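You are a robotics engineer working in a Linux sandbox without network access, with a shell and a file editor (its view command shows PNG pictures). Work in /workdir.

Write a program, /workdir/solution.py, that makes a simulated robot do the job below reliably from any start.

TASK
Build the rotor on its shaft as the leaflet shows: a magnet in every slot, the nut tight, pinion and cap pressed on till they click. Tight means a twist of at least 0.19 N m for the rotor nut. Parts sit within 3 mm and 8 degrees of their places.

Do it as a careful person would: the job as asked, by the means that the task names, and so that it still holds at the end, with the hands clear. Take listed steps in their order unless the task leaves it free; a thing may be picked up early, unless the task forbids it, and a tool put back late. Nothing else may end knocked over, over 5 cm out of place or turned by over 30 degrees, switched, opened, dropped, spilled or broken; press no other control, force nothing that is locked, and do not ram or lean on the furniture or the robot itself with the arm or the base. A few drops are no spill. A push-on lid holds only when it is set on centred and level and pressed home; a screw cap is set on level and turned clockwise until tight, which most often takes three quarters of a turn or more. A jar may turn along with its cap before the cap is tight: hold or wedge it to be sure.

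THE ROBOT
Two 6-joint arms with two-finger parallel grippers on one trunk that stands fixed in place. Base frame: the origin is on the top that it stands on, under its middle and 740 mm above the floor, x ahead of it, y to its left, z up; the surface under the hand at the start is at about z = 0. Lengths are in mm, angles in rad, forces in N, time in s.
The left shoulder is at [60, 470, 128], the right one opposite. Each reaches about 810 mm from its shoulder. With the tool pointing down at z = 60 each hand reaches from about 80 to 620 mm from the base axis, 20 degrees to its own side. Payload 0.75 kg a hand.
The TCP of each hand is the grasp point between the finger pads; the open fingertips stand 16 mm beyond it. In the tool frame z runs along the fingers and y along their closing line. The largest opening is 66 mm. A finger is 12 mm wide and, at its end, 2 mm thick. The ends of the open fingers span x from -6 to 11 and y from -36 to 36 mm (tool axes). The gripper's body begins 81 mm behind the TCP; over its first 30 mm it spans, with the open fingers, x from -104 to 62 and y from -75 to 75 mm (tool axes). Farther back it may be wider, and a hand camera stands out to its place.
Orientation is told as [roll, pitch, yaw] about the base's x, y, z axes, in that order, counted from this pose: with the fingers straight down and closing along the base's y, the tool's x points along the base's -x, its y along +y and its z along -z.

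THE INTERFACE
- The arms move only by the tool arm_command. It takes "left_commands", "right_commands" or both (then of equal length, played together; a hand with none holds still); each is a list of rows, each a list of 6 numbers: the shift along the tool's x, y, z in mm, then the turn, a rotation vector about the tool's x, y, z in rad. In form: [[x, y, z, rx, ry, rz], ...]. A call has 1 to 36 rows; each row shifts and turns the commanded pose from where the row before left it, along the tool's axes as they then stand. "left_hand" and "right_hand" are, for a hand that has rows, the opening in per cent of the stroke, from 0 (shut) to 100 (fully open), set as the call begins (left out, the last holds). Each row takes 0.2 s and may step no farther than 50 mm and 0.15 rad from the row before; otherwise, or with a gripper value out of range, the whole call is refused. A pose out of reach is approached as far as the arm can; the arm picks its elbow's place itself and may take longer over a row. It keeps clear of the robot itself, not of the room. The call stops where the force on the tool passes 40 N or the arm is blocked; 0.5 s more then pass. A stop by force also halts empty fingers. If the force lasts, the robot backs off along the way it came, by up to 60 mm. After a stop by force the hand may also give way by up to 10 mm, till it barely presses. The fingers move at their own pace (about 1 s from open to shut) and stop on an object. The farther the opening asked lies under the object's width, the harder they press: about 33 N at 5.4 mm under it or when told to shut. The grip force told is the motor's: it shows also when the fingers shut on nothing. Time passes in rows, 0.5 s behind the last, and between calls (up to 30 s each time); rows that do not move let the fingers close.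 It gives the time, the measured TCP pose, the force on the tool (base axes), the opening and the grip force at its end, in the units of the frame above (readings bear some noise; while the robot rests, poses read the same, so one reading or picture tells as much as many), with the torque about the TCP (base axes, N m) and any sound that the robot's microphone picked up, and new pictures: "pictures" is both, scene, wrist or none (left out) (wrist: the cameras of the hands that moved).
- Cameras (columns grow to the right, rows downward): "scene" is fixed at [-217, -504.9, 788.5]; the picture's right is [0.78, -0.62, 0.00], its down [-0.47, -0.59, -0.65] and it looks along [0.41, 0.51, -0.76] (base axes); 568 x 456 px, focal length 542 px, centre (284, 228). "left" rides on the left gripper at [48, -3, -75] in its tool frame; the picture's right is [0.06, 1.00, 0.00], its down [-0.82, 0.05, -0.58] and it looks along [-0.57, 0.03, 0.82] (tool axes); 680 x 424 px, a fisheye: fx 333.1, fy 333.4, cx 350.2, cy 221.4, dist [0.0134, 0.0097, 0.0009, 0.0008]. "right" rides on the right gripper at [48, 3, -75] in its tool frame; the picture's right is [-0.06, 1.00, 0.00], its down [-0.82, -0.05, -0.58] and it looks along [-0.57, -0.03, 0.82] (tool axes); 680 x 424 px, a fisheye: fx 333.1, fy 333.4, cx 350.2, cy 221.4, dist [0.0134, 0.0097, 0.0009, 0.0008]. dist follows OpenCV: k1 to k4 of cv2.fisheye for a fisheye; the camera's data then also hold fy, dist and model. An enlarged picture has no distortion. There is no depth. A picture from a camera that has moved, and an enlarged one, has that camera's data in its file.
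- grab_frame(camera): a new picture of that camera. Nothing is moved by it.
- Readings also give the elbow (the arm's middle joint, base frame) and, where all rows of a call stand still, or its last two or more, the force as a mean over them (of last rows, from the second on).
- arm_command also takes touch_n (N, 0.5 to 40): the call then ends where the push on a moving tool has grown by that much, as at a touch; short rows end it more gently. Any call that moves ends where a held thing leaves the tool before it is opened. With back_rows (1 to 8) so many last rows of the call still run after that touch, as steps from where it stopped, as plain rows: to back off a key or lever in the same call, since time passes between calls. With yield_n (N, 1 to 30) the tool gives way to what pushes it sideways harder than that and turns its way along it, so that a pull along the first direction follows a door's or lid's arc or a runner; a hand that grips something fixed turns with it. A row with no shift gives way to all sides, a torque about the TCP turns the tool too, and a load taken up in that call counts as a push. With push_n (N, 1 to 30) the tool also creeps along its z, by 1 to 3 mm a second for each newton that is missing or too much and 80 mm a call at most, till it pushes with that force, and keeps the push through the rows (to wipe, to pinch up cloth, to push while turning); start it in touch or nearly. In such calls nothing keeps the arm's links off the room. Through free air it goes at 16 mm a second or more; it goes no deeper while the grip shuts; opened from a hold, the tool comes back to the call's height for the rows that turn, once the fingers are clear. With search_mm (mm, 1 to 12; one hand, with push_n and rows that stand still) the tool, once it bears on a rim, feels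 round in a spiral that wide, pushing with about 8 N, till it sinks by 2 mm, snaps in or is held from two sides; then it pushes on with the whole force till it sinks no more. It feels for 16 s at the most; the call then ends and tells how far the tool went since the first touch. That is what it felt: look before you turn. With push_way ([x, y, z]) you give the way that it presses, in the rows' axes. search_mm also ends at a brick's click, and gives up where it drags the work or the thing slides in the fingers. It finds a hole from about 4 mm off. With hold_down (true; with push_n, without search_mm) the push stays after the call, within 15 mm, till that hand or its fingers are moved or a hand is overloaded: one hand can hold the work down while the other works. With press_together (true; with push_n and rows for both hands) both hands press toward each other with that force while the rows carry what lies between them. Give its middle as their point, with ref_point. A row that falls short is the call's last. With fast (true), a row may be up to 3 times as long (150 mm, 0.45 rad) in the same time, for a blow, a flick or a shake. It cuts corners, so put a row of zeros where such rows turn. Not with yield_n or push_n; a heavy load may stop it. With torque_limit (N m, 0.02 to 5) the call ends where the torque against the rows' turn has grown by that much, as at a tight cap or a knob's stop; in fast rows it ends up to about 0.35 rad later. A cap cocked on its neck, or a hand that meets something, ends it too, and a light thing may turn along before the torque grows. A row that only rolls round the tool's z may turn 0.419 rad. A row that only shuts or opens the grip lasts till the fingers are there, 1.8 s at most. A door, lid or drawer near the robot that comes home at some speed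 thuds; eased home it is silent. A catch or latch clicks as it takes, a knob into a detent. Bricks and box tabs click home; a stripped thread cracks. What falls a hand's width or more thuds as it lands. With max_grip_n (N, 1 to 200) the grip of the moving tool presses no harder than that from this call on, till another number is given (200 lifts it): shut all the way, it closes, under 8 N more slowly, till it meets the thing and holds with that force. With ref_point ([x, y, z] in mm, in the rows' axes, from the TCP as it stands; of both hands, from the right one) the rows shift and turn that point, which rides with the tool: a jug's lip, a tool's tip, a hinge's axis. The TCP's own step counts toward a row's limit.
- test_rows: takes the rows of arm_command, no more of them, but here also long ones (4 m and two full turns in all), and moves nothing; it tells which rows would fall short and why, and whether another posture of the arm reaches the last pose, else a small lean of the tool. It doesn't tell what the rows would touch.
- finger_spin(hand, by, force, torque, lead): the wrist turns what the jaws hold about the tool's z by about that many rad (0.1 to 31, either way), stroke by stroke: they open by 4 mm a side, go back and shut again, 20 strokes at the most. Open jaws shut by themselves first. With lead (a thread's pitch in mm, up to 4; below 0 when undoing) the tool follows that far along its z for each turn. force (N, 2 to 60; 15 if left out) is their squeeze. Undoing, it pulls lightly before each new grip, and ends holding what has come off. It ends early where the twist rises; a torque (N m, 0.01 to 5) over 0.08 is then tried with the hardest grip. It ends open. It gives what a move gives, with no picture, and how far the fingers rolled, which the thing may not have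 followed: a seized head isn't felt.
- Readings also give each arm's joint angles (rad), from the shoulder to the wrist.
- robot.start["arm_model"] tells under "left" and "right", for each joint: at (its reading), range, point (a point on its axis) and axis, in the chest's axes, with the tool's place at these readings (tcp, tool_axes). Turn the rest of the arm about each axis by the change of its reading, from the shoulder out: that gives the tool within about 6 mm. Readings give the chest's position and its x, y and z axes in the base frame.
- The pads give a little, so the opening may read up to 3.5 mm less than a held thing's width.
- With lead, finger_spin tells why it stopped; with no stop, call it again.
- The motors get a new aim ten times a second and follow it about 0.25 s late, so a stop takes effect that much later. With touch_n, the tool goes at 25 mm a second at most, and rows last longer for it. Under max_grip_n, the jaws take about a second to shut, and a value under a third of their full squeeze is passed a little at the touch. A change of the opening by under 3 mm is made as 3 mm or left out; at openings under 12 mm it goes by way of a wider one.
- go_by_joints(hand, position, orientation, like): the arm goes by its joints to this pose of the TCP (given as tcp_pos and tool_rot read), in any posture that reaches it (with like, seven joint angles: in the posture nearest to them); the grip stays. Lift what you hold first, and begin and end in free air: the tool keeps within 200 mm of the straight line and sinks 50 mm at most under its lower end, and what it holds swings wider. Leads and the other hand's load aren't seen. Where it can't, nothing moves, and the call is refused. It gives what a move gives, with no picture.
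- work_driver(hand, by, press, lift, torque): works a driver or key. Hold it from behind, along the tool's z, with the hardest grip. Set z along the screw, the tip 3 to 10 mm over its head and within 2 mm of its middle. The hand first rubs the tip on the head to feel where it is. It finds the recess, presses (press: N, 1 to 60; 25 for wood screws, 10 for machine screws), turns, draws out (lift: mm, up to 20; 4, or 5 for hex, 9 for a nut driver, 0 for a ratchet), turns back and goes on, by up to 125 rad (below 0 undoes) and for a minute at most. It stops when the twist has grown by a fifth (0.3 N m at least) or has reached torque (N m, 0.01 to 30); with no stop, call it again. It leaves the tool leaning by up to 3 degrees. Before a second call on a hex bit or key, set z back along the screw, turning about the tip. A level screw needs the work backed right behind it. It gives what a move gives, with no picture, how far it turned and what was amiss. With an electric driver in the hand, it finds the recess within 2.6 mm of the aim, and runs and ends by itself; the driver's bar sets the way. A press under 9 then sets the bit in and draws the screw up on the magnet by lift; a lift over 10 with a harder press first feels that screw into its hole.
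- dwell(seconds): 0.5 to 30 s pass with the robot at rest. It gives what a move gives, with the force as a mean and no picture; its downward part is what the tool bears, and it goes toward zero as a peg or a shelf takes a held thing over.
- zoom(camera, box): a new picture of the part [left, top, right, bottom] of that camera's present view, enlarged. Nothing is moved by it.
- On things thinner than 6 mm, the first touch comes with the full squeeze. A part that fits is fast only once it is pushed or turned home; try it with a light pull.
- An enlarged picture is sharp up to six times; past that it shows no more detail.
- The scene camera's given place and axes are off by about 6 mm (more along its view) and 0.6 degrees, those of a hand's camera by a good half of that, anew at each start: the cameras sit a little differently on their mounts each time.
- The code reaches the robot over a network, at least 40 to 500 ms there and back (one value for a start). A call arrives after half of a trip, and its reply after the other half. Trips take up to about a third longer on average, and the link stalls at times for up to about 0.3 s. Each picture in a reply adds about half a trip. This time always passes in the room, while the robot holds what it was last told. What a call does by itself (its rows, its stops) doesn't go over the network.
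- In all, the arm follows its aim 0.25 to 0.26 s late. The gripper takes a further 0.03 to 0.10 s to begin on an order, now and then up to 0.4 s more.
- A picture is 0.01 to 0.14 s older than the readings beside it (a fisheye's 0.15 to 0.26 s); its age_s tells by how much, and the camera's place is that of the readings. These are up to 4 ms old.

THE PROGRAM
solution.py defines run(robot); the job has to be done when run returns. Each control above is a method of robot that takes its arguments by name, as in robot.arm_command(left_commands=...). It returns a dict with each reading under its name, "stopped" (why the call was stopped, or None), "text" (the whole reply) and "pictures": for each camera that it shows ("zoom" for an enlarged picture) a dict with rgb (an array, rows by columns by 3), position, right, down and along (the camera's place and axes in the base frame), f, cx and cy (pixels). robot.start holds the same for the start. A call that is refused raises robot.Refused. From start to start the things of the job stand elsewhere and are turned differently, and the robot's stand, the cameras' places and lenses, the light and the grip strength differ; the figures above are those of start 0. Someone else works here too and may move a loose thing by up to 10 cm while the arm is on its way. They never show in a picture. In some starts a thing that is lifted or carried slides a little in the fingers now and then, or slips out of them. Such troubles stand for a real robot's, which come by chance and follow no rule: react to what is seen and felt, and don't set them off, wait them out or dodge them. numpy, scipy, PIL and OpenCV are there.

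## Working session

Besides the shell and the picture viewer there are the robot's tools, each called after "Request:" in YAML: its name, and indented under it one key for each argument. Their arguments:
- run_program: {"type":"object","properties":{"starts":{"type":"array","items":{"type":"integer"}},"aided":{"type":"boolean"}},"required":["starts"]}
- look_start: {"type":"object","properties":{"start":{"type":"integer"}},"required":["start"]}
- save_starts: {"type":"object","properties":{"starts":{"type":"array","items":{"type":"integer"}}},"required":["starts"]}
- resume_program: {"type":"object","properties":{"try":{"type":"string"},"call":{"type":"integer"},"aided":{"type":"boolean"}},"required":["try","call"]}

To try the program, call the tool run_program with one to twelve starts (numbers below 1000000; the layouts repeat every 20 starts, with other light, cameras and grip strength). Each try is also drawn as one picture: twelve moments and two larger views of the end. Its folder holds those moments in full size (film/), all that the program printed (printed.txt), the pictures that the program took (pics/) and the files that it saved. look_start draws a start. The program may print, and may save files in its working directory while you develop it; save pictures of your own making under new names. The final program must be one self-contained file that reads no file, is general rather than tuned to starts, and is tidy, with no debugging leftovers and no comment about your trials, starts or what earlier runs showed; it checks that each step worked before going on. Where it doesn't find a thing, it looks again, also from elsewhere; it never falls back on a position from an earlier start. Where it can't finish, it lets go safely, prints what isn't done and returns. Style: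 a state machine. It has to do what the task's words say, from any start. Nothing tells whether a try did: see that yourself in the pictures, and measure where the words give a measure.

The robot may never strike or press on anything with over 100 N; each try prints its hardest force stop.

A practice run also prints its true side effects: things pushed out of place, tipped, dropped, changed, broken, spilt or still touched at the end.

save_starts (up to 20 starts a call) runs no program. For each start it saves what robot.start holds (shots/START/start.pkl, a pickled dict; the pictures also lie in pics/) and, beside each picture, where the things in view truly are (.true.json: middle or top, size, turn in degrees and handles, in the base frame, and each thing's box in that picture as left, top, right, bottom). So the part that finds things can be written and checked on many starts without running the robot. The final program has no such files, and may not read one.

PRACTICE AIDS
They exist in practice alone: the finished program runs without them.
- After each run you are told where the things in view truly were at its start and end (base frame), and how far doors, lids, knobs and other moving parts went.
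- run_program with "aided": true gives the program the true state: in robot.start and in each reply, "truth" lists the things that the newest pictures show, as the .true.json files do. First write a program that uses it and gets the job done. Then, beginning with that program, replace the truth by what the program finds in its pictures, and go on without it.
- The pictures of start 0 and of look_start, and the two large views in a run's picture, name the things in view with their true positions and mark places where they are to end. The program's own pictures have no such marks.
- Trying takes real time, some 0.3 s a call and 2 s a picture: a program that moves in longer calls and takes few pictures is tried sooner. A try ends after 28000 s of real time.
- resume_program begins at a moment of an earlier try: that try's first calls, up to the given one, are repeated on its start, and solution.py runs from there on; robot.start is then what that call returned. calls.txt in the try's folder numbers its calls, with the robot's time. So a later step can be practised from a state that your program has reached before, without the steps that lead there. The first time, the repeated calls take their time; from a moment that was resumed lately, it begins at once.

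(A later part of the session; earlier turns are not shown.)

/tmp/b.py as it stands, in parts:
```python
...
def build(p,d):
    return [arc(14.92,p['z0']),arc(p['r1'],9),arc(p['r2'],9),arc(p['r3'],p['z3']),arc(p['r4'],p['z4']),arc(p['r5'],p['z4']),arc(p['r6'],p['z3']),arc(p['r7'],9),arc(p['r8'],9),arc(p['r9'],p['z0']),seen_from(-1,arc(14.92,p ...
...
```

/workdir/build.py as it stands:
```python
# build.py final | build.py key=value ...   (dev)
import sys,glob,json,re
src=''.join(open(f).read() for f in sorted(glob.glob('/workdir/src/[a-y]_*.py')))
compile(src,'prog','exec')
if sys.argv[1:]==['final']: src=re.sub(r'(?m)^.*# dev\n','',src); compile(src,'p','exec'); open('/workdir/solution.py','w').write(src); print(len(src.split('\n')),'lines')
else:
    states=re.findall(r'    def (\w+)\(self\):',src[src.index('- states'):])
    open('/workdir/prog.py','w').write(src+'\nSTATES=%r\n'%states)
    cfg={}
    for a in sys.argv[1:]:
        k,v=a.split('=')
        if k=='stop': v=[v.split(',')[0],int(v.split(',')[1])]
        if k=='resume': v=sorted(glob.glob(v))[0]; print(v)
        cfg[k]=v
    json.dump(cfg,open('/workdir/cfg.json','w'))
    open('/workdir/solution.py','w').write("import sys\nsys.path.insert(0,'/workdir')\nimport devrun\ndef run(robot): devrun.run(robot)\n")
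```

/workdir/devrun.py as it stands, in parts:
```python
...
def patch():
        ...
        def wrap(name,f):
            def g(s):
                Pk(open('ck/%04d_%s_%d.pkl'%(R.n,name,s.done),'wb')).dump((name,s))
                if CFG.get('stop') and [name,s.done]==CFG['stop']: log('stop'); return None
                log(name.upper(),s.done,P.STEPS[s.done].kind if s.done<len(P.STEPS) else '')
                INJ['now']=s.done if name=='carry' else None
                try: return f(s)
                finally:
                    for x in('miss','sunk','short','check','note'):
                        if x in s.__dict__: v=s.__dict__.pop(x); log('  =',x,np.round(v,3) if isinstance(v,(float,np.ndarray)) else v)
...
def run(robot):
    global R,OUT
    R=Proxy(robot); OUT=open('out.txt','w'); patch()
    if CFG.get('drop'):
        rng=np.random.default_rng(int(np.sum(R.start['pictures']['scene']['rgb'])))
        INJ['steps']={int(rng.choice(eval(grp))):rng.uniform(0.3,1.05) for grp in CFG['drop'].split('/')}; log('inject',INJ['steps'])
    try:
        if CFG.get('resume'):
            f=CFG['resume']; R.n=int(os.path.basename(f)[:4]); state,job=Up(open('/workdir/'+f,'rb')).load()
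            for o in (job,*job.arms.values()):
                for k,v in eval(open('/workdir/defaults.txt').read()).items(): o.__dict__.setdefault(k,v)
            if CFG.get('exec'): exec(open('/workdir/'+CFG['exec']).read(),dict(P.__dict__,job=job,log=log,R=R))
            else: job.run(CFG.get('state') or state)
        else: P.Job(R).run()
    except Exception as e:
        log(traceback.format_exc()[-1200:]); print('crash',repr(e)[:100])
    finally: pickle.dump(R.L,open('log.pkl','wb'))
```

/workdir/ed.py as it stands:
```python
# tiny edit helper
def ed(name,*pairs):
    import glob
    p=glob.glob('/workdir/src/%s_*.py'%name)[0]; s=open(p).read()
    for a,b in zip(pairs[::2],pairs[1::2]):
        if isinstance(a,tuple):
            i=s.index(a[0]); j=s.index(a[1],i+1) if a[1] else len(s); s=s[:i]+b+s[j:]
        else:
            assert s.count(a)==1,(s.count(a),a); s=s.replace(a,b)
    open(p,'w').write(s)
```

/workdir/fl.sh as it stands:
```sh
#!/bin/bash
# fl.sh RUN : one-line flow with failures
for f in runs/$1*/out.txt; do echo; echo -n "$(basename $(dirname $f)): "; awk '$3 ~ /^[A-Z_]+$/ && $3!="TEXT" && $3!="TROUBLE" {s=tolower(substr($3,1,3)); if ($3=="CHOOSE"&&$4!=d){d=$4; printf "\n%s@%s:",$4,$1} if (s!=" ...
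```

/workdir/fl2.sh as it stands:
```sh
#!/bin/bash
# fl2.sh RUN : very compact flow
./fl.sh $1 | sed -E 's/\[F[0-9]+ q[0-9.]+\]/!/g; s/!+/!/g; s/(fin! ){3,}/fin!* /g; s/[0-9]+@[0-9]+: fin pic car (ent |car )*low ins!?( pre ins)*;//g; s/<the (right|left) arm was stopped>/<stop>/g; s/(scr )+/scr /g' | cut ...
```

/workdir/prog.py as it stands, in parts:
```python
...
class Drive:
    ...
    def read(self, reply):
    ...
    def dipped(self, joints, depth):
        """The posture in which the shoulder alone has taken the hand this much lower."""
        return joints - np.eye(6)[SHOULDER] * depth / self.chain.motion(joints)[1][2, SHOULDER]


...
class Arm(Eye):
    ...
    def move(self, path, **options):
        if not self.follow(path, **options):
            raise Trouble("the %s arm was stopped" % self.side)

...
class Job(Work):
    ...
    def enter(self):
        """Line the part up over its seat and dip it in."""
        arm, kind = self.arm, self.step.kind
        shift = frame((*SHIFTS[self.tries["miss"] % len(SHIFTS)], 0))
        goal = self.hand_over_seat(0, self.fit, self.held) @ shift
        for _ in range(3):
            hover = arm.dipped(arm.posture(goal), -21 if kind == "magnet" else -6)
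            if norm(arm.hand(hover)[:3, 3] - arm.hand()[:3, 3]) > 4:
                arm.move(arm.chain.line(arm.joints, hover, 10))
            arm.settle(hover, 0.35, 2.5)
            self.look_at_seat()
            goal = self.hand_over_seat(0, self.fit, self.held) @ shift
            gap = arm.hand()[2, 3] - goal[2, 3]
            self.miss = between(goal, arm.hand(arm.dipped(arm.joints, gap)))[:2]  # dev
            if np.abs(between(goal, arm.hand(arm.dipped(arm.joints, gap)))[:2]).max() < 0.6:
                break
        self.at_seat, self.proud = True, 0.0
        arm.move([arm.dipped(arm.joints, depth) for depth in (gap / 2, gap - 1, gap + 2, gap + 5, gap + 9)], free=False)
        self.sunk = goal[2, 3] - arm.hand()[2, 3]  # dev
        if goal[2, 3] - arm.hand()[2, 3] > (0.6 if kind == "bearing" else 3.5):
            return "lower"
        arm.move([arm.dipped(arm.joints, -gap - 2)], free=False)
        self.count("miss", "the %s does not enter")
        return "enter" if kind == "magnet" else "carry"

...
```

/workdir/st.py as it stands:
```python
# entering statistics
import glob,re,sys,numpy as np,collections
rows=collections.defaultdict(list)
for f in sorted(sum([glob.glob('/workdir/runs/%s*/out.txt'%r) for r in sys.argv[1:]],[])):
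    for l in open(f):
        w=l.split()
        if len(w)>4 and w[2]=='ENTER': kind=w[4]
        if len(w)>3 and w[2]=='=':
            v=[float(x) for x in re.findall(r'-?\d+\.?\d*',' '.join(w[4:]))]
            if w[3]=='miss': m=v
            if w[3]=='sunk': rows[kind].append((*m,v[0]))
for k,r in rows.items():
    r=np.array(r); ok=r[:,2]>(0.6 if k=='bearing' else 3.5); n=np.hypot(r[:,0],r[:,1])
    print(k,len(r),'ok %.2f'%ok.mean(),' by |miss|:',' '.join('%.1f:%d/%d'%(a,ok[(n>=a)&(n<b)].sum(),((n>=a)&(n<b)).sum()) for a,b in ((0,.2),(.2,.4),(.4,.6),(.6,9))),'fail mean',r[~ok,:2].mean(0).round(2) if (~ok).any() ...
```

```bash
cd /workdir && cat >> st.py <<'E'
for k,r in rows.items():
    s=np.sort(np.array(r)[:,2]); print(k,'low',s[s<5.2].round(1).tolist() if k!='magnet' else np.histogram(s,np.arange(-2,12))[0],'median',np.median(s).round(1))
E
python3 st.py 038 039 044 | tail -7
```

```text
ring low [-0.3, 0.2, 0.4, 0.4, 1.3, 1.3, 1.5, 1.6, 1.8, 4.0, 4.6, 5.0] median 7.6
core low [-2.3, -0.6, -0.3, 0.0, 0.0, 0.1, 0.3, 0.3, 0.3, 0.3, 0.4, 0.6, 0.8, 1.0, 1.9, 2.8, 2.9, 3.0, 3.1, 4.0, 4.3, 4.6, 4.7] median 7.1
magnet low [  0   0   5  13   4   2   7  15  41  85 105 101  39] median 8.2
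nut low [0.8, 2.4, 3.9, 5.1] median 6.4
pinion low [-0.9, -0.9, -0.7, -0.6, -0.5, 0.4, 0.6, 1.0, 1.6] median 7.7
bearing low [1.0, 1.1, 1.2, 1.3, 1.3, 1.4, 1.4, 1.4, 1.4, 1.6, 1.6, 1.6, 1.6, 1.7, 1.7, 1.7, 1.8, 1.8, 1.8, 1.8, 1.9, 2.0, 2.1, 3.2, 3.6, 3.8, 3.8] median 1.7
cap low [1.2, 1.9, 2.0, 2.0, 2.1, 2.2, 2.7] median 7.5
```

```bash
cd /workdir && python3 - <<'E'
from ed import ed
ed('i','''        arm.move([arm.dipped(arm.joints, depth) for depth in (gap / 2, gap - 1, gap + 2, gap + 5, gap + 9)], free=False)
''','''        depths = (-gap / 2, -1, 2, 5, 9 + 1.2 * arm.weight)
        arm.move([arm.dipped(arm.joints, gap + depth) for depth in depths], free=False)
''')
s=open('devrun.py').read()
s=s.replace("rng.uniform(0.3,1.05)","rng.uniform(0.25,1.0)")
s=s.replace("INJ['now']=s.done if name=='carry' else None","INJ['now']=s.done if name=='carry' else None")
open('devrun.py','w').write(s)
E
python3 build.py "drop=[0,1,8,15]/[2,3,4,5,6,7]/[9,10,11,12,13,14]/[16,18]"
```

```text
(no output)
```

Request:
run_program:
  starts: [96,97,98,99,100,101,102,103,104,105,106,107]

```text
start 96: the program ran to its end; ended at 1457 s after 700 calls; force stops 0; side effects: none; picture: runs/045_start96/film.png
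truly, at the start (base frame, mm): brass end ring middle [85.0, 108.0, 4.0], turned 163.0 degrees; brass end ring middle [48.0, 324.0, 4.0], turned -175.0 degrees; slotted rotor core middle [212.0, 179.0, 10.0], turned 176.0 degrees; slotted rotor core middle [179.0, 289.0, 10.0], turned -178.0 degrees; rotor magnet middle [80.0, -89.0, 16.0], turned -86.0 degrees; rotor magnet middle [83.0, -125.0, 16.0], turned -86.0 degrees; rotor magnet middle [85.0, -161.0, 16.0], turned -86.0 degrees; rotor magnet middle [87.0, -197.0, 16.0], turned -86.0 degrees; rotor magnet middle [90.0, -233.0, 16.0], turned -86.0 degrees; rotor magnet middle [92.0, -268.0, 16.0], turned -86.0 degrees; rotor magnet middle [146.0, -84.0, 16.0], turned -86.0 degrees; rotor magnet middle [149.0, -120.0, 16.0], turned -86.0 degrees; rotor magnet middle [151.0, -156.0, 16.0], turned -86.0 degrees; rotor magnet middle [153.0, -192.0, 16.0], turned -86.0 degrees; rotor magnet middle [156.0, -228.0, 16.0], turned -86.0 degrees; rotor magnet middle [158.0, -264.0, 16.0], turned -86.0 degrees
truly, at the end (base frame, mm): brass end ring middle [201.0, 40.0, 50.0], turned 180.0 degrees; brass end ring middle [49.0, 324.0, 4.0], turned -176.0 degrees; slotted rotor core middle [200.0, 39.0, 64.0], turned -180.0 degrees; slotted rotor core middle [200.0, 40.0, 84.0], turned 179.0 degrees; rotor magnet middle [201.0, 61.0, 84.0], turned 90.0 degrees; rotor magnet middle [218.0, 50.0, 84.0], turned 30.0 degrees; rotor magnet middle [219.0, 29.0, 84.0], turned -30.0 degrees; rotor magnet middle [200.0, 19.0, 84.0], turned -90.0 degrees; rotor magnet middle [182.0, 50.0, 84.0], turned 150.0 degrees; rotor magnet middle [182.0, 29.0, 84.0], turned -151.0 degrees; pinion bearing middle [278.0, 229.0, 5.0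], turned -72.0 degrees; rotor nut middle [267.0, 102.0, 5.0], turned -66.0 degrees; sun pinion middle [245.0, -76.0, 30.0], turned -85.0 degrees; retaining cap middle [229.0, -206.0, 8.0], turned -102.0 degrees; magnet comb middle [119.0, -176.0, 6.0], turned -86.0 degrees; rotor shaft middle [200.0, 40.0, 63.0], turned 180.0 degrees
Not done (no ring is to be found): ring, nut, pinion, bearing, cap

start 97: the program ran to its end; ended at 2227 s after 1089 calls; force stops 0; side effects: none; picture: runs/045_start97/film.png
truly, at the start (base frame, mm): brass end ring middle [55.0, 182.0, 4.0], turned -155.0 degrees; brass end ring middle [54.0, 292.0, 4.0], turned 140.0 degrees; slotted rotor core middle [84.0, 75.0, 10.0], turned -160.0 degrees; slotted rotor core middle [162.0, 301.0, 10.0], turned -139.0 degrees; rotor magnet middle [2.0, -100.0, 16.0], turned -80.0 degrees; rotor magnet middle [8.0, -136.0, 16.0], turned -80.0 degrees; rotor magnet middle [15.0, -171.0, 16.0], turned -80.0 degrees; rotor magnet middle [21.0, -207.0, 16.0], turned -80.0 degrees; rotor magnet middle [28.0, -242.0, 16.0], turned -80.0 degrees; rotor magnet middle [34.0, -277.0, 16.0], turned -80.0 degrees; rotor magnet middle [67.0, -89.0, 16.0], turned -80.0 degrees; rotor magnet middle [73.0, -124.0, 16.0], turned -80.0 degrees; rotor magnet middle [80.0, -159.0, 16.0], turned -80.0 degrees; rotor magnet middle [86.0, -195.0, 16.0], turned -80.0 degrees; rotor magnet middle [93.0, -230.0, 16.0], turned -80.0 degrees; rotor magnet middle [99.0, -266.0, 16.0], turned -80.0 degrees
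truly, at the end (base frame, mm): brass end ring middle [200.0, 40.0, 50.0], turned 178.0 degrees; brass end ring middle [200.0, 40.0, 98.0], turned 178.0 degrees; slotted rotor core middle [200.0, 40.0, 64.0], turned 179.0 degrees; slotted rotor core middle [200.0, 40.0, 84.0], turned 178.0 degrees; pinion bearing middle [200.0, 40.0, 133.0], turned -36.0 degrees; rotor nut middle [200.0, 40.0, 107.0], turned 95.0 degrees; sun pinion middle [200.0, 40.0, 124.0], turned -180.0 degrees; retaining cap middle [200.0, 40.0, 145.0], turned 133.0 degrees; magnet comb middle [51.0, -183.0, 6.0], turned -80.0 degrees; pinion block middle [223.0, -75.0, 10.0], turned -115.0 degrees; rotor shaft middle [200.0, 40.0, 63.0], turned 178.0 degrees; leaflet middle [446.0, 73.0, 133.0], turned -96.0 degrees

start 98: the program ran to its end; ended at 1612 s after 787 calls; force stops 0; side effects: none; picture: runs/045_start98/film.png
truly, at the start (base frame, mm): brass end ring middle [19.0, 150.0, 4.0], turned -175.0 degrees; brass end ring middle [61.0, 257.0, 4.0], turned 164.0 degrees; slotted rotor core middle [91.0, 41.0, 10.0], turned -175.0 degrees; slotted rotor core middle [162.0, 170.0, 10.0], turned -154.0 degrees; rotor magnet middle [27.0, -124.0, 16.0], turned -59.0 degrees; rotor magnet middle [45.0, -155.0, 16.0], turned -59.0 degrees; rotor magnet middle [64.0, -186.0, 16.0], turned -59.0 degrees; rotor magnet middle [83.0, -217.0, 16.0], turned -59.0 degrees; rotor magnet middle [101.0, -247.0, 16.0], turned -59.0 degrees; rotor magnet middle [120.0, -278.0, 16.0], turned -59.0 degrees; rotor magnet middle [83.0, -90.0, 16.0], turned -59.0 degrees; rotor magnet middle [102.0, -121.0, 16.0], turned -59.0 degrees; rotor magnet middle [121.0, -152.0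, 16.0], turned -59.0 degrees; rotor magnet middle [139.0, -183.0, 16.0], turned -59.0 degrees; rotor magnet middle [158.0, -213.0, 16.0], turned -59.0 degrees; rotor magnet middle [176.0, -244.0, 16.0], turned -59.0 degrees
truly, at the end (base frame, mm): brass end ring middle [200.0, -10.0, 50.0], turned 178.0 degrees; brass end ring middle [200.0, -10.0, 98.0], turned 180.0 degrees; slotted rotor core middle [200.0, -10.0, 64.0], turned 179.0 degrees; slotted rotor core middle [200.0, -10.0, 84.0], turned 179.0 degrees; pinion bearing middle [200.0, -10.0, 133.0], turned -12.0 degrees; rotor nut middle [200.0, -10.0, 107.0], turned 127.0 degrees; sun pinion middle [200.0, -10.0, 124.0], turned 151.0 degrees; retaining cap middle [200.0, -10.0, 145.0], turned -110.0 degrees; pinion block middle [279.0, -181.0, 10.0], turned -106.0 degrees; magnet comb middle [102.0, -184.0, 6.0], turned -59.0 degrees; rotor shaft middle [200.0, -10.0, 63.0], turned 178.0 degrees

start 99: the program ran to its end; ended at 1426 s after 701 calls; force stops 0; side effects: none; picture: runs/045_start99/film.png
truly, at the start (base frame, mm): brass end ring middle [56.0, 102.0, 4.0], turned -166.0 degrees; brass end ring middle [91.0, 232.0, 4.0], turned 138.0 degrees; slotted rotor core middle [201.0, 166.0, 10.0], turned 148.0 degrees; slotted rotor core middle [200.0, 264.0, 10.0], turned -133.0 degrees; rotor magnet middle [121.0, -55.0, 16.0], turned -89.0 degrees; rotor magnet middle [121.0, -91.0, 16.0], turned -89.0 degrees; rotor magnet middle [122.0, -127.0, 16.0], turned -89.0 degrees; rotor magnet middle [123.0, -163.0, 16.0], turned -89.0 degrees; rotor magnet middle [124.0, -199.0, 16.0], turned -89.0 degrees; rotor magnet middle [125.0, -235.0, 16.0], turned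 -89.0 degrees; rotor magnet middle [187.0, -54.0, 16.0], turned -89.0 degrees; rotor magnet middle [187.0, -90.0, 16.0], turned -89.0 degrees; rotor magnet middle [188.0, -126.0, 16.0], turned -89.0 degrees; rotor magnet middle [189.0, -162.0, 16.0], turned -89.0 degrees; rotor magnet middle [190.0, -198.0, 16.0], turned -89.0 degrees; rotor magnet middle [191.0, -234.0, 16.0], turned -89.0 degrees
truly, at the end (base frame, mm): brass end ring middle [200.0, 40.0, 50.0], turned 178.0 degrees; brass end ring middle [200.0, 40.0, 98.0], turned 178.0 degrees; slotted rotor core middle [200.0, 40.0, 64.0], turned 178.0 degrees; slotted rotor core middle [200.0, 40.0, 84.0], turned 178.0 degrees; pinion bearing middle [200.0, 40.0, 133.0], turned -2.0 degrees; rotor nut middle [200.0, 40.0, 107.0], turned -83.0 degrees; sun pinion middle [200.0, 40.0, 124.0], turned 1.0 degrees; retaining cap middle [200.0, 40.0, 145.0], turned -21.0 degrees; magnet comb middle [156.0, -144.0, 6.0], turned -89.0 degrees; leaflet middle [462.0, -53.0, 133.0], turned -90.0 degrees

start 100: the program ran to its end; ended at 1013 s after 465 calls; force stops 0; side effects: none; picture: runs/045_start100/film.png
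truly, at the start (base frame, mm): brass end ring middle [183.0, 150.0, 4.0], turned -164.0 degrees; brass end ring middle [61.0, 237.0, 4.0], turned 163.0 degrees; slotted rotor core middle [183.0, 59.0, 10.0], turned 154.0 degrees; slotted rotor core middle [212.0, 240.0, 10.0], turned -141.0 degrees; rotor magnet middle [44.0, -91.0, 16.0], turned -92.0 degrees; rotor magnet middle [43.0, -127.0, 16.0], turned -92.0 degrees; rotor magnet middle [42.0, -163.0, 16.0], turned -92.0 degrees; rotor magnet middle [41.0, -199.0, 16.0], turned -92.0 degrees; rotor magnet middle [40.0, -235.0, 16.0], turned -92.0 degrees; rotor magnet middle [38.0, -271.0, 16.0], turned -92.0 degrees; rotor magnet middle [110.0, -93.0, 16.0], turned -92.0 degrees; rotor magnet middle [109.0, -129.0, 16.0], turned -92.0 degrees; rotor magnet middle [108.0, -165.0, 16.0], turned -92.0 degrees; rotor magnet middle [107.0, -201.0, 16.0], turned -92.0 degrees; rotor magnet middle [106.0, -237.0, 16.0], turned -92.0 degrees; rotor magnet middle [104.0, -273.0, 16.0], turned -92.0 degrees
truly, at the end (base frame, mm): brass end ring middle [184.0, 149.0, 4.0], turned -164.0 degrees; brass end ring middle [200.0, -59.0, 50.0], turned 179.0 degrees; slotted rotor core middle [200.0, -60.0, 64.0], turned 179.0 degrees; slotted rotor core middle [200.0, -59.0, 84.0], turned 179.0 degrees; rotor magnet middle [31.0, -56.0, 3.0], turned 105.0 degrees; rotor magnet middle [218.0, -50.0, 64.0], turned 31.0 degrees; rotor magnet middle [217.0, -70.0, 64.0], turned -31.0 degrees; rotor magnet middle [199.0, -81.0, 64.0], turned -91.0 degrees; rotor magnet middle [181.0, -70.0, 64.0], turned -149.0 degrees; rotor magnet middle [110.0, -93.0, 16.0], turned -92.0 degrees; rotor magnet middle [109.0, -129.0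, 16.0], turned -92.0 degrees; rotor magnet middle [108.0, -165.0, 16.0], turned -92.0 degrees; rotor magnet middle [107.0, -201.0, 16.0], turned -92.0 degrees; rotor magnet middle [182.0, -69.0, 84.0], turned -150.0 degrees; rotor magnet middle [182.0, -50.0, 64.0], turned 149.0 degrees; pinion bearing middle [307.0, 144.0, 5.0], turned -79.0 degrees
Not done (the magnet does not enter): magnet, magnet, magnet, magnet, magnet, magnet, ring, nut, pinion, bearing, cap

start 101: the program ran to its end; ended at 1531 s after 626 calls; force stops 0; side effects: none; picture: runs/045_start101/film.png
truly, at the start (base frame, mm): brass end ring middle [40.0, 95.0, 4.0], turned -160.0 degrees; brass end ring middle [41.0, 322.0, 4.0], turned 154.0 degrees; slotted rotor core middle [153.0, 143.0, 10.0], turned -172.0 degrees; slotted rotor core middle [251.0, 319.0, 10.0], turned -179.0 degrees; rotor magnet middle [63.0, -90.0, 16.0], turned -81.0 degrees; rotor magnet middle [68.0, -126.0, 16.0], turned -81.0 degrees; rotor magnet middle [73.0, -161.0, 16.0], turned -81.0 degrees; rotor magnet middle [79.0, -197.0, 16.0], turned -81.0 degrees; rotor magnet middle [84.0, -233.0, 16.0], turned -81.0 degrees; rotor magnet middle [89.0, -268.0, 16.0], turned -81.0 degrees; rotor magnet middle [128.0, -80.0, 16.0], turned -81.0 degrees; rotor magnet middle [133.0, -116.0, 16.0], turned -81.0 degrees; rotor magnet middle [138.0, -152.0, 16.0], turned -81.0 degrees; rotor magnet middle [144.0, -187.0, 16.0], turned -81.0 degrees; rotor magnet middle [149.0, -223.0, 16.0], turned -81.0 degrees; rotor magnet middle [154.0, -259.0, 16.0], turned -81.0 degrees
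truly, at the end (base frame, mm): brass end ring middle [200.0, 39.0, 50.0], turned -180.0 degrees; brass end ring middle [41.0, 322.0, 4.0], turned 153.0 degrees; slotted rotor core middle [200.0, 40.0, 64.0], turned -180.0 degrees; slotted rotor core middle [200.0, 39.0, 84.0], turned -179.0 degrees; rotor magnet middle [181.0, 50.0, 84.0], turned -29.0 degrees; rotor magnet middle [200.0, 60.0, 84.0], turned 89.0 degrees; rotor magnet middle [218.0, 50.0, 84.0], turned 29.0 degrees; rotor magnet middle [218.0, 29.0, 84.0], turned -30.0 degrees; rotor magnet middle [200.0, 19.0, 84.0], turned 90.0 degrees; rotor magnet middle [182.0, 29.0, 84.0], turned 30.0 degrees; pinion bearing middle [347.0, 207.0, 5.0], turned -102.0 degrees; rotor nut middle [189.0, 235.0, 5.0], turned -121.0 degrees; sun pinion middle [275.0, -87.0, 30.0], turned -85.0 degrees; retaining cap middle [210.0, -228.0, 8.0], turned -116.0 degrees; magnet comb middle [108.0, -175.0, 6.0], turned -82.0 degrees; pinion block middle [275.0, -87.0, 10.0], turned -85.0 degrees
Not done (no ring is to be found): ring, nut, pinion, bearing, cap

start 102: the program ran to its end; ended at 1672 s after 776 calls; force stops 0; side effects: none; picture: runs/045_start102/film.png
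truly, at the start (base frame, mm): brass end ring middle [16.0, 126.0, 4.0], turned -161.0 degrees; brass end ring middle [83.0, 298.0, 4.0], turned 138.0 degrees; slotted rotor core middle [178.0, 178.0, 10.0], turned 161.0 degrees; slotted rotor core middle [177.0, 312.0, 10.0], turned 176.0 degrees; rotor magnet middle [118.0, -85.0, 16.0], turned -103.0 degrees; rotor magnet middle [110.0, -120.0, 16.0], turned -103.0 degrees; rotor magnet middle [102.0, -155.0, 16.0], turned -103.0 degrees; rotor magnet middle [94.0, -190.0, 16.0], turned -103.0 degrees; rotor magnet middle [86.0, -225.0, 16.0], turned -103.0 degrees; rotor magnet middle [78.0, -261.0, 16.0], turned -103.0 degrees; rotor magnet middle [182.0, -100.0, 16.0], turned -103.0 degrees; rotor magnet middle [174.0, -135.0, 16.0], turned -103.0 degrees; rotor magnet middle [166.0, -170.0, 16.0], turned -103.0 degrees; rotor magnet middle [158.0, -205.0, 16.0], turned -103.0 degrees; rotor magnet middle [150.0, -240.0, 16.0], turned -103.0 degrees; rotor magnet middle [142.0, -275.0, 16.0], turned -103.0 degrees
truly, at the end (base frame, mm): brass end ring middle [200.0, 40.0, 98.0], turned 179.0 degrees; brass end ring middle [200.0, 40.0, 50.0], turned 178.0 degrees; slotted rotor core middle [200.0, 40.0, 84.0], turned 178.0 degrees; slotted rotor core middle [200.0, 40.0, 64.0], turned 178.0 degrees; pinion bearing middle [200.0, 41.0, 133.0], turned 38.0 degrees; rotor nut middle [200.0, 40.0, 107.0], turned 36.0 degrees; sun pinion middle [200.0, 40.0, 124.0], turned 166.0 degrees; retaining cap middle [200.0, 40.0, 145.0], turned -45.0 degrees; magnet comb middle [130.0, -180.0, 6.0], turned -103.0 degrees; pinion block middle [272.0, -81.0, 10.0], turned -107.0 degrees; leaflet middle [435.0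, 73.0, 133.0], turned -96.0 degrees

start 103: the program ran to its end; ended at 1355 s after 536 calls; force stops 0; side effects: none; picture: runs/045_start103/film.png
truly, at the start (base frame, mm): brass end ring middle [45.0, 106.0, 4.0], turned -130.0 degrees; brass end ring middle [18.0, 242.0, 4.0], turned 160.0 degrees; slotted rotor core middle [183.0, 148.0, 10.0], turned -176.0 degrees; slotted rotor core middle [201.0, 276.0, 10.0], turned -129.0 degrees; rotor magnet middle [23.0, -92.0, 16.0], turned -93.0 degrees; rotor magnet middle [21.0, -128.0, 16.0], turned -93.0 degrees; rotor magnet middle [19.0, -163.0, 16.0], turned -93.0 degrees; rotor magnet middle [17.0, -199.0, 16.0], turned -93.0 degrees; rotor magnet middle [15.0, -235.0, 16.0], turned -93.0 degrees; rotor magnet middle [13.0, -271.0, 16.0], turned -93.0 degrees; rotor magnet middle [89.0, -95.0, 16.0], turned -93.0 degrees; rotor magnet middle [87.0, -131.0, 16.0], turned -93.0 degrees; rotor magnet middle [85.0, -167.0, 16.0], turned -93.0 degrees; rotor magnet middle [83.0, -203.0, 16.0], turned -93.0 degrees; rotor magnet middle [81.0, -239.0, 16.0], turned -93.0 degrees; rotor magnet middle [79.0, -275.0, 16.0], turned -93.0 degrees
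truly, at the end (base frame, mm): brass end ring middle [200.0, 40.0, 50.0], turned -180.0 degrees; brass end ring middle [18.0, 242.0, 4.0], turned 160.0 degrees; slotted rotor core middle [200.0, 40.0, 64.0], turned -178.0 degrees; slotted rotor core middle [200.0, 40.0, 84.0], turned -178.0 degrees; rotor magnet middle [366.0, -63.0, 9.0], turned -10.0 degrees; rotor magnet middle [199.0, 62.0, 84.0], turned -88.0 degrees; rotor magnet middle [218.0, 51.0, 84.0], turned 31.0 degrees; rotor magnet middle [218.0, 30.0, 84.0], turned -28.0 degrees; rotor magnet middle [201.0, 19.0, 84.0], turned -86.0 degrees; rotor magnet middle [182.0, 29.0, 84.0], turned -148.0 degrees; pinion bearing middle [283.0, 287.0, 5.0], turned -80.0 degrees; rotor nut middle [266.0, 121.0, 5.0], turned -96.0 degrees; sun pinion middle [172.0, -149.0, 30.0], turned -89.0 degrees; retaining cap middle [240.0, -231.0, 8.0], turned -86.0 degrees; pinion block middle [172.0, -149.0, 10.0], turned -89.0 degrees; magnet comb middle [51.0, -183.0, 6.0], turned -93.0 degrees
Not done (no magnet is to be found): magnet, ring, nut, pinion, bearing, cap

start 104: the program ran to its end; ended at 1188 s after 581 calls; force stops 0; side effects: none; picture: runs/045_start104/film.png
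truly, at the start (base frame, mm): brass end ring middle [99.0, 107.0, 4.0], turned -178.0 degrees; brass end ring middle [61.0, 265.0, 4.0], turned 163.0 degrees; slotted rotor core middle [198.0, 203.0, 10.0], turned -167.0 degrees; slotted rotor core middle [178.0, 294.0, 10.0], turned -173.0 degrees; rotor magnet middle [113.0, -47.0, 16.0], turned -97.0 degrees; rotor magnet middle [108.0, -83.0, 16.0], turned -97.0 degrees; rotor magnet middle [104.0, -119.0, 16.0], turned -97.0 degrees; rotor magnet middle [100.0, -154.0, 16.0], turned -97.0 degrees; rotor magnet middle [96.0, -190.0, 16.0], turned -97.0 degrees; rotor magnet middle [91.0, -226.0, 16.0], turned -97.0 degrees; rotor magnet middle [178.0, -55.0, 16.0], turned -97.0 degrees; rotor magnet middle [174.0, -91.0, 16.0], turned -97.0 degrees; rotor magnet middle [170.0, -126.0, 16.0], turned -97.0 degrees; rotor magnet middle [165.0, -162.0, 16.0], turned -97.0 degrees; rotor magnet middle [161.0, -198.0, 16.0], turned -97.0 degrees; rotor magnet middle [157.0, -234.0, 16.0], turned -97.0 degrees
truly, at the end (base frame, mm): brass end ring middle [200.0, 40.0, 50.0], turned -178.0 degrees; brass end ring middle [143.0, 78.0, 9.0], turned -65.0 degrees; slotted rotor core middle [200.0, 40.0, 64.0], turned -179.0 degrees; slotted rotor core middle [200.0, 40.0, 84.0], turned -178.0 degrees; rotor magnet middle [200.0, 61.0, 84.0], turned 92.0 degrees; rotor magnet middle [218.0, 51.0, 84.0], turned -147.0 degrees; rotor magnet middle [211.0, -4.0, 9.0], turned -88.0 degrees; rotor magnet middle [219.0, 30.0, 84.0], turned -29.0 degrees; rotor magnet middle [201.0, 19.0, 84.0], turned -89.0 degrees; rotor magnet middle [183.0, 29.0, 84.0], turned -148.0 degrees; rotor magnet middle [181.0, 50.0, 64.0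], turned -29.0 degrees; pinion bearing middle [278.0, 285.0, 5.0], turned -106.0 degrees; rotor nut middle [265.0, 167.0, 5.0], turned -111.0 degrees; sun pinion middle [269.0, -120.0, 30.0], turned -82.0 degrees; retaining cap middle [253.0, -188.0, 8.0], turned -104.0 degrees; magnet comb middle [135.0, -140.0, 6.0], turned -97.0 degrees
Not done (no magnet is to be found): magnet, ring, nut, pinion, bearing, cap

start 105: the program ran to its end; ended at 1455 s after 717 calls; force stops 0; side effects: none; picture: runs/045_start105/film.png
truly, at the start (base frame, mm): brass end ring middle [59.0, 198.0, 4.0], turned -136.0 degrees; brass end ring middle [75.0, 321.0, 4.0], turned 138.0 degrees; slotted rotor core middle [69.0, 96.0, 10.0], turned 167.0 degrees; slotted rotor core middle [186.0, 289.0, 10.0], turned -136.0 degrees; rotor magnet middle [93.0, -107.0, 16.0], turned -84.0 degrees; rotor magnet middle [97.0, -143.0, 16.0], turned -84.0 degrees; rotor magnet middle [101.0, -178.0, 16.0], turned -84.0 degrees; rotor magnet middle [105.0, -214.0, 16.0], turned -84.0 degrees; rotor magnet middle [109.0, -250.0, 16.0], turned -84.0 degrees; rotor magnet middle [112.0, -286.0, 16.0], turned -84.0 degrees; rotor magnet middle [158.0, -100.0, 16.0], turned -84.0 degrees; rotor magnet middle [162.0, -135.0, 16.0], turned -84.0 degrees; rotor magnet middle [166.0, -171.0, 16.0], turned -84.0 degrees; rotor magnet middle [170.0, -207.0, 16.0], turned -84.0 degrees; rotor magnet middle [174.0, -243.0, 16.0], turned -84.0 degrees; rotor magnet middle [178.0, -279.0, 16.0], turned -84.0 degrees
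truly, at the end (base frame, mm): brass end ring middle [200.0, 40.0, 50.0], turned 180.0 degrees; brass end ring middle [200.0, 40.0, 98.0], turned 178.0 degrees; slotted rotor core middle [200.0, 40.0, 84.0], turned 179.0 degrees; slotted rotor core middle [200.0, 40.0, 64.0], turned 178.0 degrees; rotor magnet middle [200.0, 61.0, 84.0], turned 89.0 degrees; rotor magnet middle [218.0, 50.0, 84.0], turned -151.0 degrees; rotor magnet middle [218.0, 30.0, 84.0], turned -31.0 degrees; rotor magnet middle [182.0, 51.0, 84.0], turned -32.0 degrees; rotor magnet middle [200.0, 19.0, 84.0], turned -91.0 degrees; rotor magnet middle [181.0, 30.0, 84.0], turned -151.0 degrees; pinion bearing middle [169.0, 154.0, 5.0], turned -95.0 degrees; rotor nut middle [200.0, 40.0, 107.0], turned 105.0 degrees; sun pinion middle [252.0, -64.0, 30.0], turned -79.0 degrees; retaining cap middle [326.0, -137.0, 8.0], turned -73.0 degrees; rotor shaft middle [200.0, 40.0, 63.0], turned 178.0 degrees; pinion block middle [252.0, -64.0, 10.0], turned -79.0 degrees
crash TypeError('cannot unpack non-iterable NoneType object')

start 106: the program ran to its end; ended at 1066 s after 507 calls; force stops 0; side effects: ipm magnet on the floor; picture: runs/045_start106/film.png
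truly, at the start (base frame, mm): brass end ring middle [58.0, 150.0, 4.0], turned -149.0 degrees; brass end ring middle [63.0, 311.0, 4.0], turned 140.0 degrees; slotted rotor core middle [103.0, 63.0, 10.0], turned 168.0 degrees; slotted rotor core middle [193.0, 181.0, 10.0], turned -134.0 degrees; rotor magnet middle [23.0, -97.0, 16.0], turned -86.0 degrees; rotor magnet middle [26.0, -133.0, 16.0], turned -86.0 degrees; rotor magnet middle [28.0, -169.0, 16.0], turned -86.0 degrees; rotor magnet middle [30.0, -205.0, 16.0], turned -86.0 degrees; rotor magnet middle [33.0, -241.0, 16.0], turned -86.0 degrees; rotor magnet middle [35.0, -277.0, 16.0], turned -86.0 degrees; rotor magnet middle [89.0, -93.0, 16.0], turned -86.0 degrees; rotor magnet middle [92.0, -129.0, 16.0], turned -86.0 degrees; rotor magnet middle [94.0, -165.0, 16.0], turned -86.0 degrees; rotor magnet middle [96.0, -201.0, 16.0], turned -86.0 degrees; rotor magnet middle [99.0, -237.0, 16.0], turned -86.0 degrees; rotor magnet middle [101.0, -272.0, 16.0], turned -86.0 degrees
truly, at the end (base frame, mm): brass end ring middle [200.0, 40.0, 50.0], turned 180.0 degrees; brass end ring middle [61.0, 313.0, 4.0], turned 140.0 degrees; slotted rotor core middle [200.0, 40.0, 84.0], turned -179.0 degrees; slotted rotor core middle [200.0, 40.0, 64.0], turned 179.0 degrees; rotor magnet middle [200.0, 61.0, 84.0], turned 91.0 degrees; rotor magnet middle [218.0, 51.0, 84.0], turned 31.0 degrees; rotor magnet middle [218.0, 30.0, 84.0], turned -29.0 degrees; rotor magnet middle [200.0, 19.0, 84.0], turned -89.0 degrees; rotor magnet middle [182.0, 29.0, 84.0], turned -149.0 degrees; pinion bearing middle [209.0, 265.0, 5.0], turned -57.0 degrees; rotor nut middle [285.0, 183.0, 5.0], turned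 -113.0 degrees; sun pinion middle [265.0, -93.0, 30.0], turned -99.0 degrees; retaining cap middle [233.0, -219.0, 8.0], turned -39.0 degrees; magnet comb middle [62.0, -184.0, 6.0], turned -86.0 degrees; pinion block middle [265.0, -93.0, 10.0], turned -99.0 degrees; rotor shaft middle [200.0, 40.0, 63.0], turned -180.0 degrees
Not done (no magnet is to be found): magnet, ring, nut, pinion, bearing, cap

start 107: the program ran to its end; ended at 968 s after 454 calls; force stops 0; side effects: none; picture: runs/045_start107/film.png
truly, at the start (base frame, mm): brass end ring middle [22.0, 117.0, 4.0], turned -172.0 degrees; brass end ring middle [33.0, 268.0, 4.0], turned 166.0 degrees; slotted rotor core middle [150.0, 156.0, 10.0], turned -173.0 degrees; slotted rotor core middle [176.0, 288.0, 10.0], turned -165.0 degrees; rotor magnet middle [21.0, -125.0, 16.0], turned -79.0 degrees; rotor magnet middle [28.0, -161.0, 16.0], turned -79.0 degrees; rotor magnet middle [35.0, -196.0, 16.0], turned -79.0 degrees; rotor magnet middle [41.0, -231.0, 16.0], turned -79.0 degrees; rotor magnet middle [48.0, -267.0, 16.0], turned -79.0 degrees; rotor magnet middle [55.0, -302.0, 16.0], turned -79.0 degrees; rotor magnet middle [86.0, -113.0, 16.0], turned -79.0 degrees; rotor magnet middle [93.0, -148.0, 16.0], turned -79.0 degrees; rotor magnet middle [99.0, -184.0, 16.0], turned -79.0 degrees; rotor magnet middle [106.0, -219.0, 16.0], turned -79.0 degrees; rotor magnet middle [113.0, -254.0, 16.0], turned -79.0 degrees; rotor magnet middle [120.0, -290.0, 16.0], turned -79.0 degrees
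truly, at the end (base frame, mm): brass end ring middle [149.0, -10.0, 50.0], turned 180.0 degrees; brass end ring middle [33.0, 268.0, 4.0], turned 166.0 degrees; slotted rotor core middle [150.0, -10.0, 64.0], turned 180.0 degrees; slotted rotor core middle [288.0, -387.0, 10.0], turned 133.0 degrees; rotor magnet middle [151.0, 11.0, 64.0], turned -91.0 degrees; rotor magnet middle [70.0, -72.0, 9.0], turned -158.0 degrees; rotor magnet middle [168.0, 0.0, 64.0], turned 30.0 degrees; rotor magnet middle [168.0, -21.0, 64.0], turned -31.0 degrees; rotor magnet middle [132.0, -21.0, 64.0], turned -150.0 degrees; rotor magnet middle [86.0, -113.0, 16.0], turned -79.0 degrees; rotor magnet middle [93.0, -148.0, 16.0], turned -79.0 degrees; rotor magnet middle [99.0, -184.0, 16.0], turned -79.0 degrees; rotor magnet middle [106.0, -219.0, 16.0], turned -79.0 degrees; rotor magnet middle [113.0, -254.0, 16.0], turned -79.0 degrees; rotor magnet middle [132.0, 0.0, 64.0], turned 150.0 degrees; pinion bearing middle [290.0, 189.0, 5.0], turned -66.0 degrees
Not done (the seat of the core does not show): core, magnet, magnet, magnet, magnet, magnet, magnet, ring, nut, pinion, bearing, cap
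```

```bash
cd /workdir; ls src; wc -l src/*; tail -30 runs/045_start105/out.txt
```

```text
a_geom.py
b_arm.py
c_shapes.py
d_vision.py
e_eye.py
f_bench.py
g_hand.py
h_work.py
i_job.py
   84 src/a_geom.py
  204 src/b_arm.py
  130 src/c_shapes.py
  168 src/d_vision.py
   68 src/e_eye.py
   98 src/f_bench.py
  129 src/g_hand.py
  399 src/h_work.py
  442 src/i_job.py
 1722 total
 681 1400.8 SCREW 16 nut
 685 1405.8   see 255 l fixture r28 q0.98 v0.74 s1 hand[-0.   0.2  0.   0.5 -0.3 -0.2] own[-0.1  0.1 -0.  -0.3 -0.6  0. ]
 686 1405.8   see 256 l fixture r14 q0.99 v1.00 s1 hand[ 0.1 -0.  -0.   0.  -0.  -0. ] own[ 0.1  0.1 -1.4  1.9  0.2  4.5]
 689 1412.2 SCREW 16 nut
 693 1417.1   see 257 l fixture r28 q0.98 v0.75 s1 hand[-0.1  0.2 -0.1  0.7 -0.3 -0.2] own[-0.2  0.   0.  -0.  -0.8  0. ]
 694 1417.1   see 258 l fixture r14 q0.99 v1.00 s1 hand[ 0.1 -0.1  0.   0.   0.   0.3] own[ 0.3  0.  -1.2  0.7  0.2  3.3]
 698 1425.7 SCREW 16 nut
 702 1430.6   see 259 l fixture r28 q0.98 v0.75 s0 hand[-0.   0.   0.1 -0.   0.  -0.1] own[-0.1  0.  -0.   0.1 -0.3 -0. ]
 703 1430.6   see 260 l fixture r14 q0.99 v1.00 s1 hand[ 0.1 -0.1  0.  -0.1  0.1  0.2] own[ 0.2 -0.  -1.3  1.9  0.4  7.9]
 709 1448.4   TEXT arm_command stopped in row 8 (left hand): the torque grew by the amount asked; the commanded pose is now the measured one stopped in row 8 (left hand): the torque grew by the amount asked; the commanded pose is now the measured one
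 709 1448.4 TIGHTEN 16 nut
 715 1453.3   = note [0.24, 0.43, 0.46]
 715 1453.3 INSPECT 16 nut
 717 1455.3   see 261 l fixture r14 q0.96 v1.00 s1 hand[ 1.7  0.8  0.6  1.8 -6.4  0.7] own[   0.    -0.1    1.     4.3    2.6 -257.7]
 717 1455.3   = check [ 0.03 -0.06  1.02  0.    0.   -0.26]
 717 1455.3 PRESS 16 nut
 717 1455.3 Traceback (most recent call last):
  File "/workdir/devrun.py", line 98, in run
    else: P.Job(R).run()
          ~~~~~~~~~~~~^^
  File "/workdir/prog.py", line 1306, in run
    state = getattr(self, state)()
  File "/workdir/devrun.py", line 79, in g
    try: return f(s)
                ~^^^
  File "/workdir/prog.py", line 1656, in press
    opening, height = self.part.push
    ^^^^^^^^^^^^^^^
TypeError: cannot unpack non-iterable NoneType object
```

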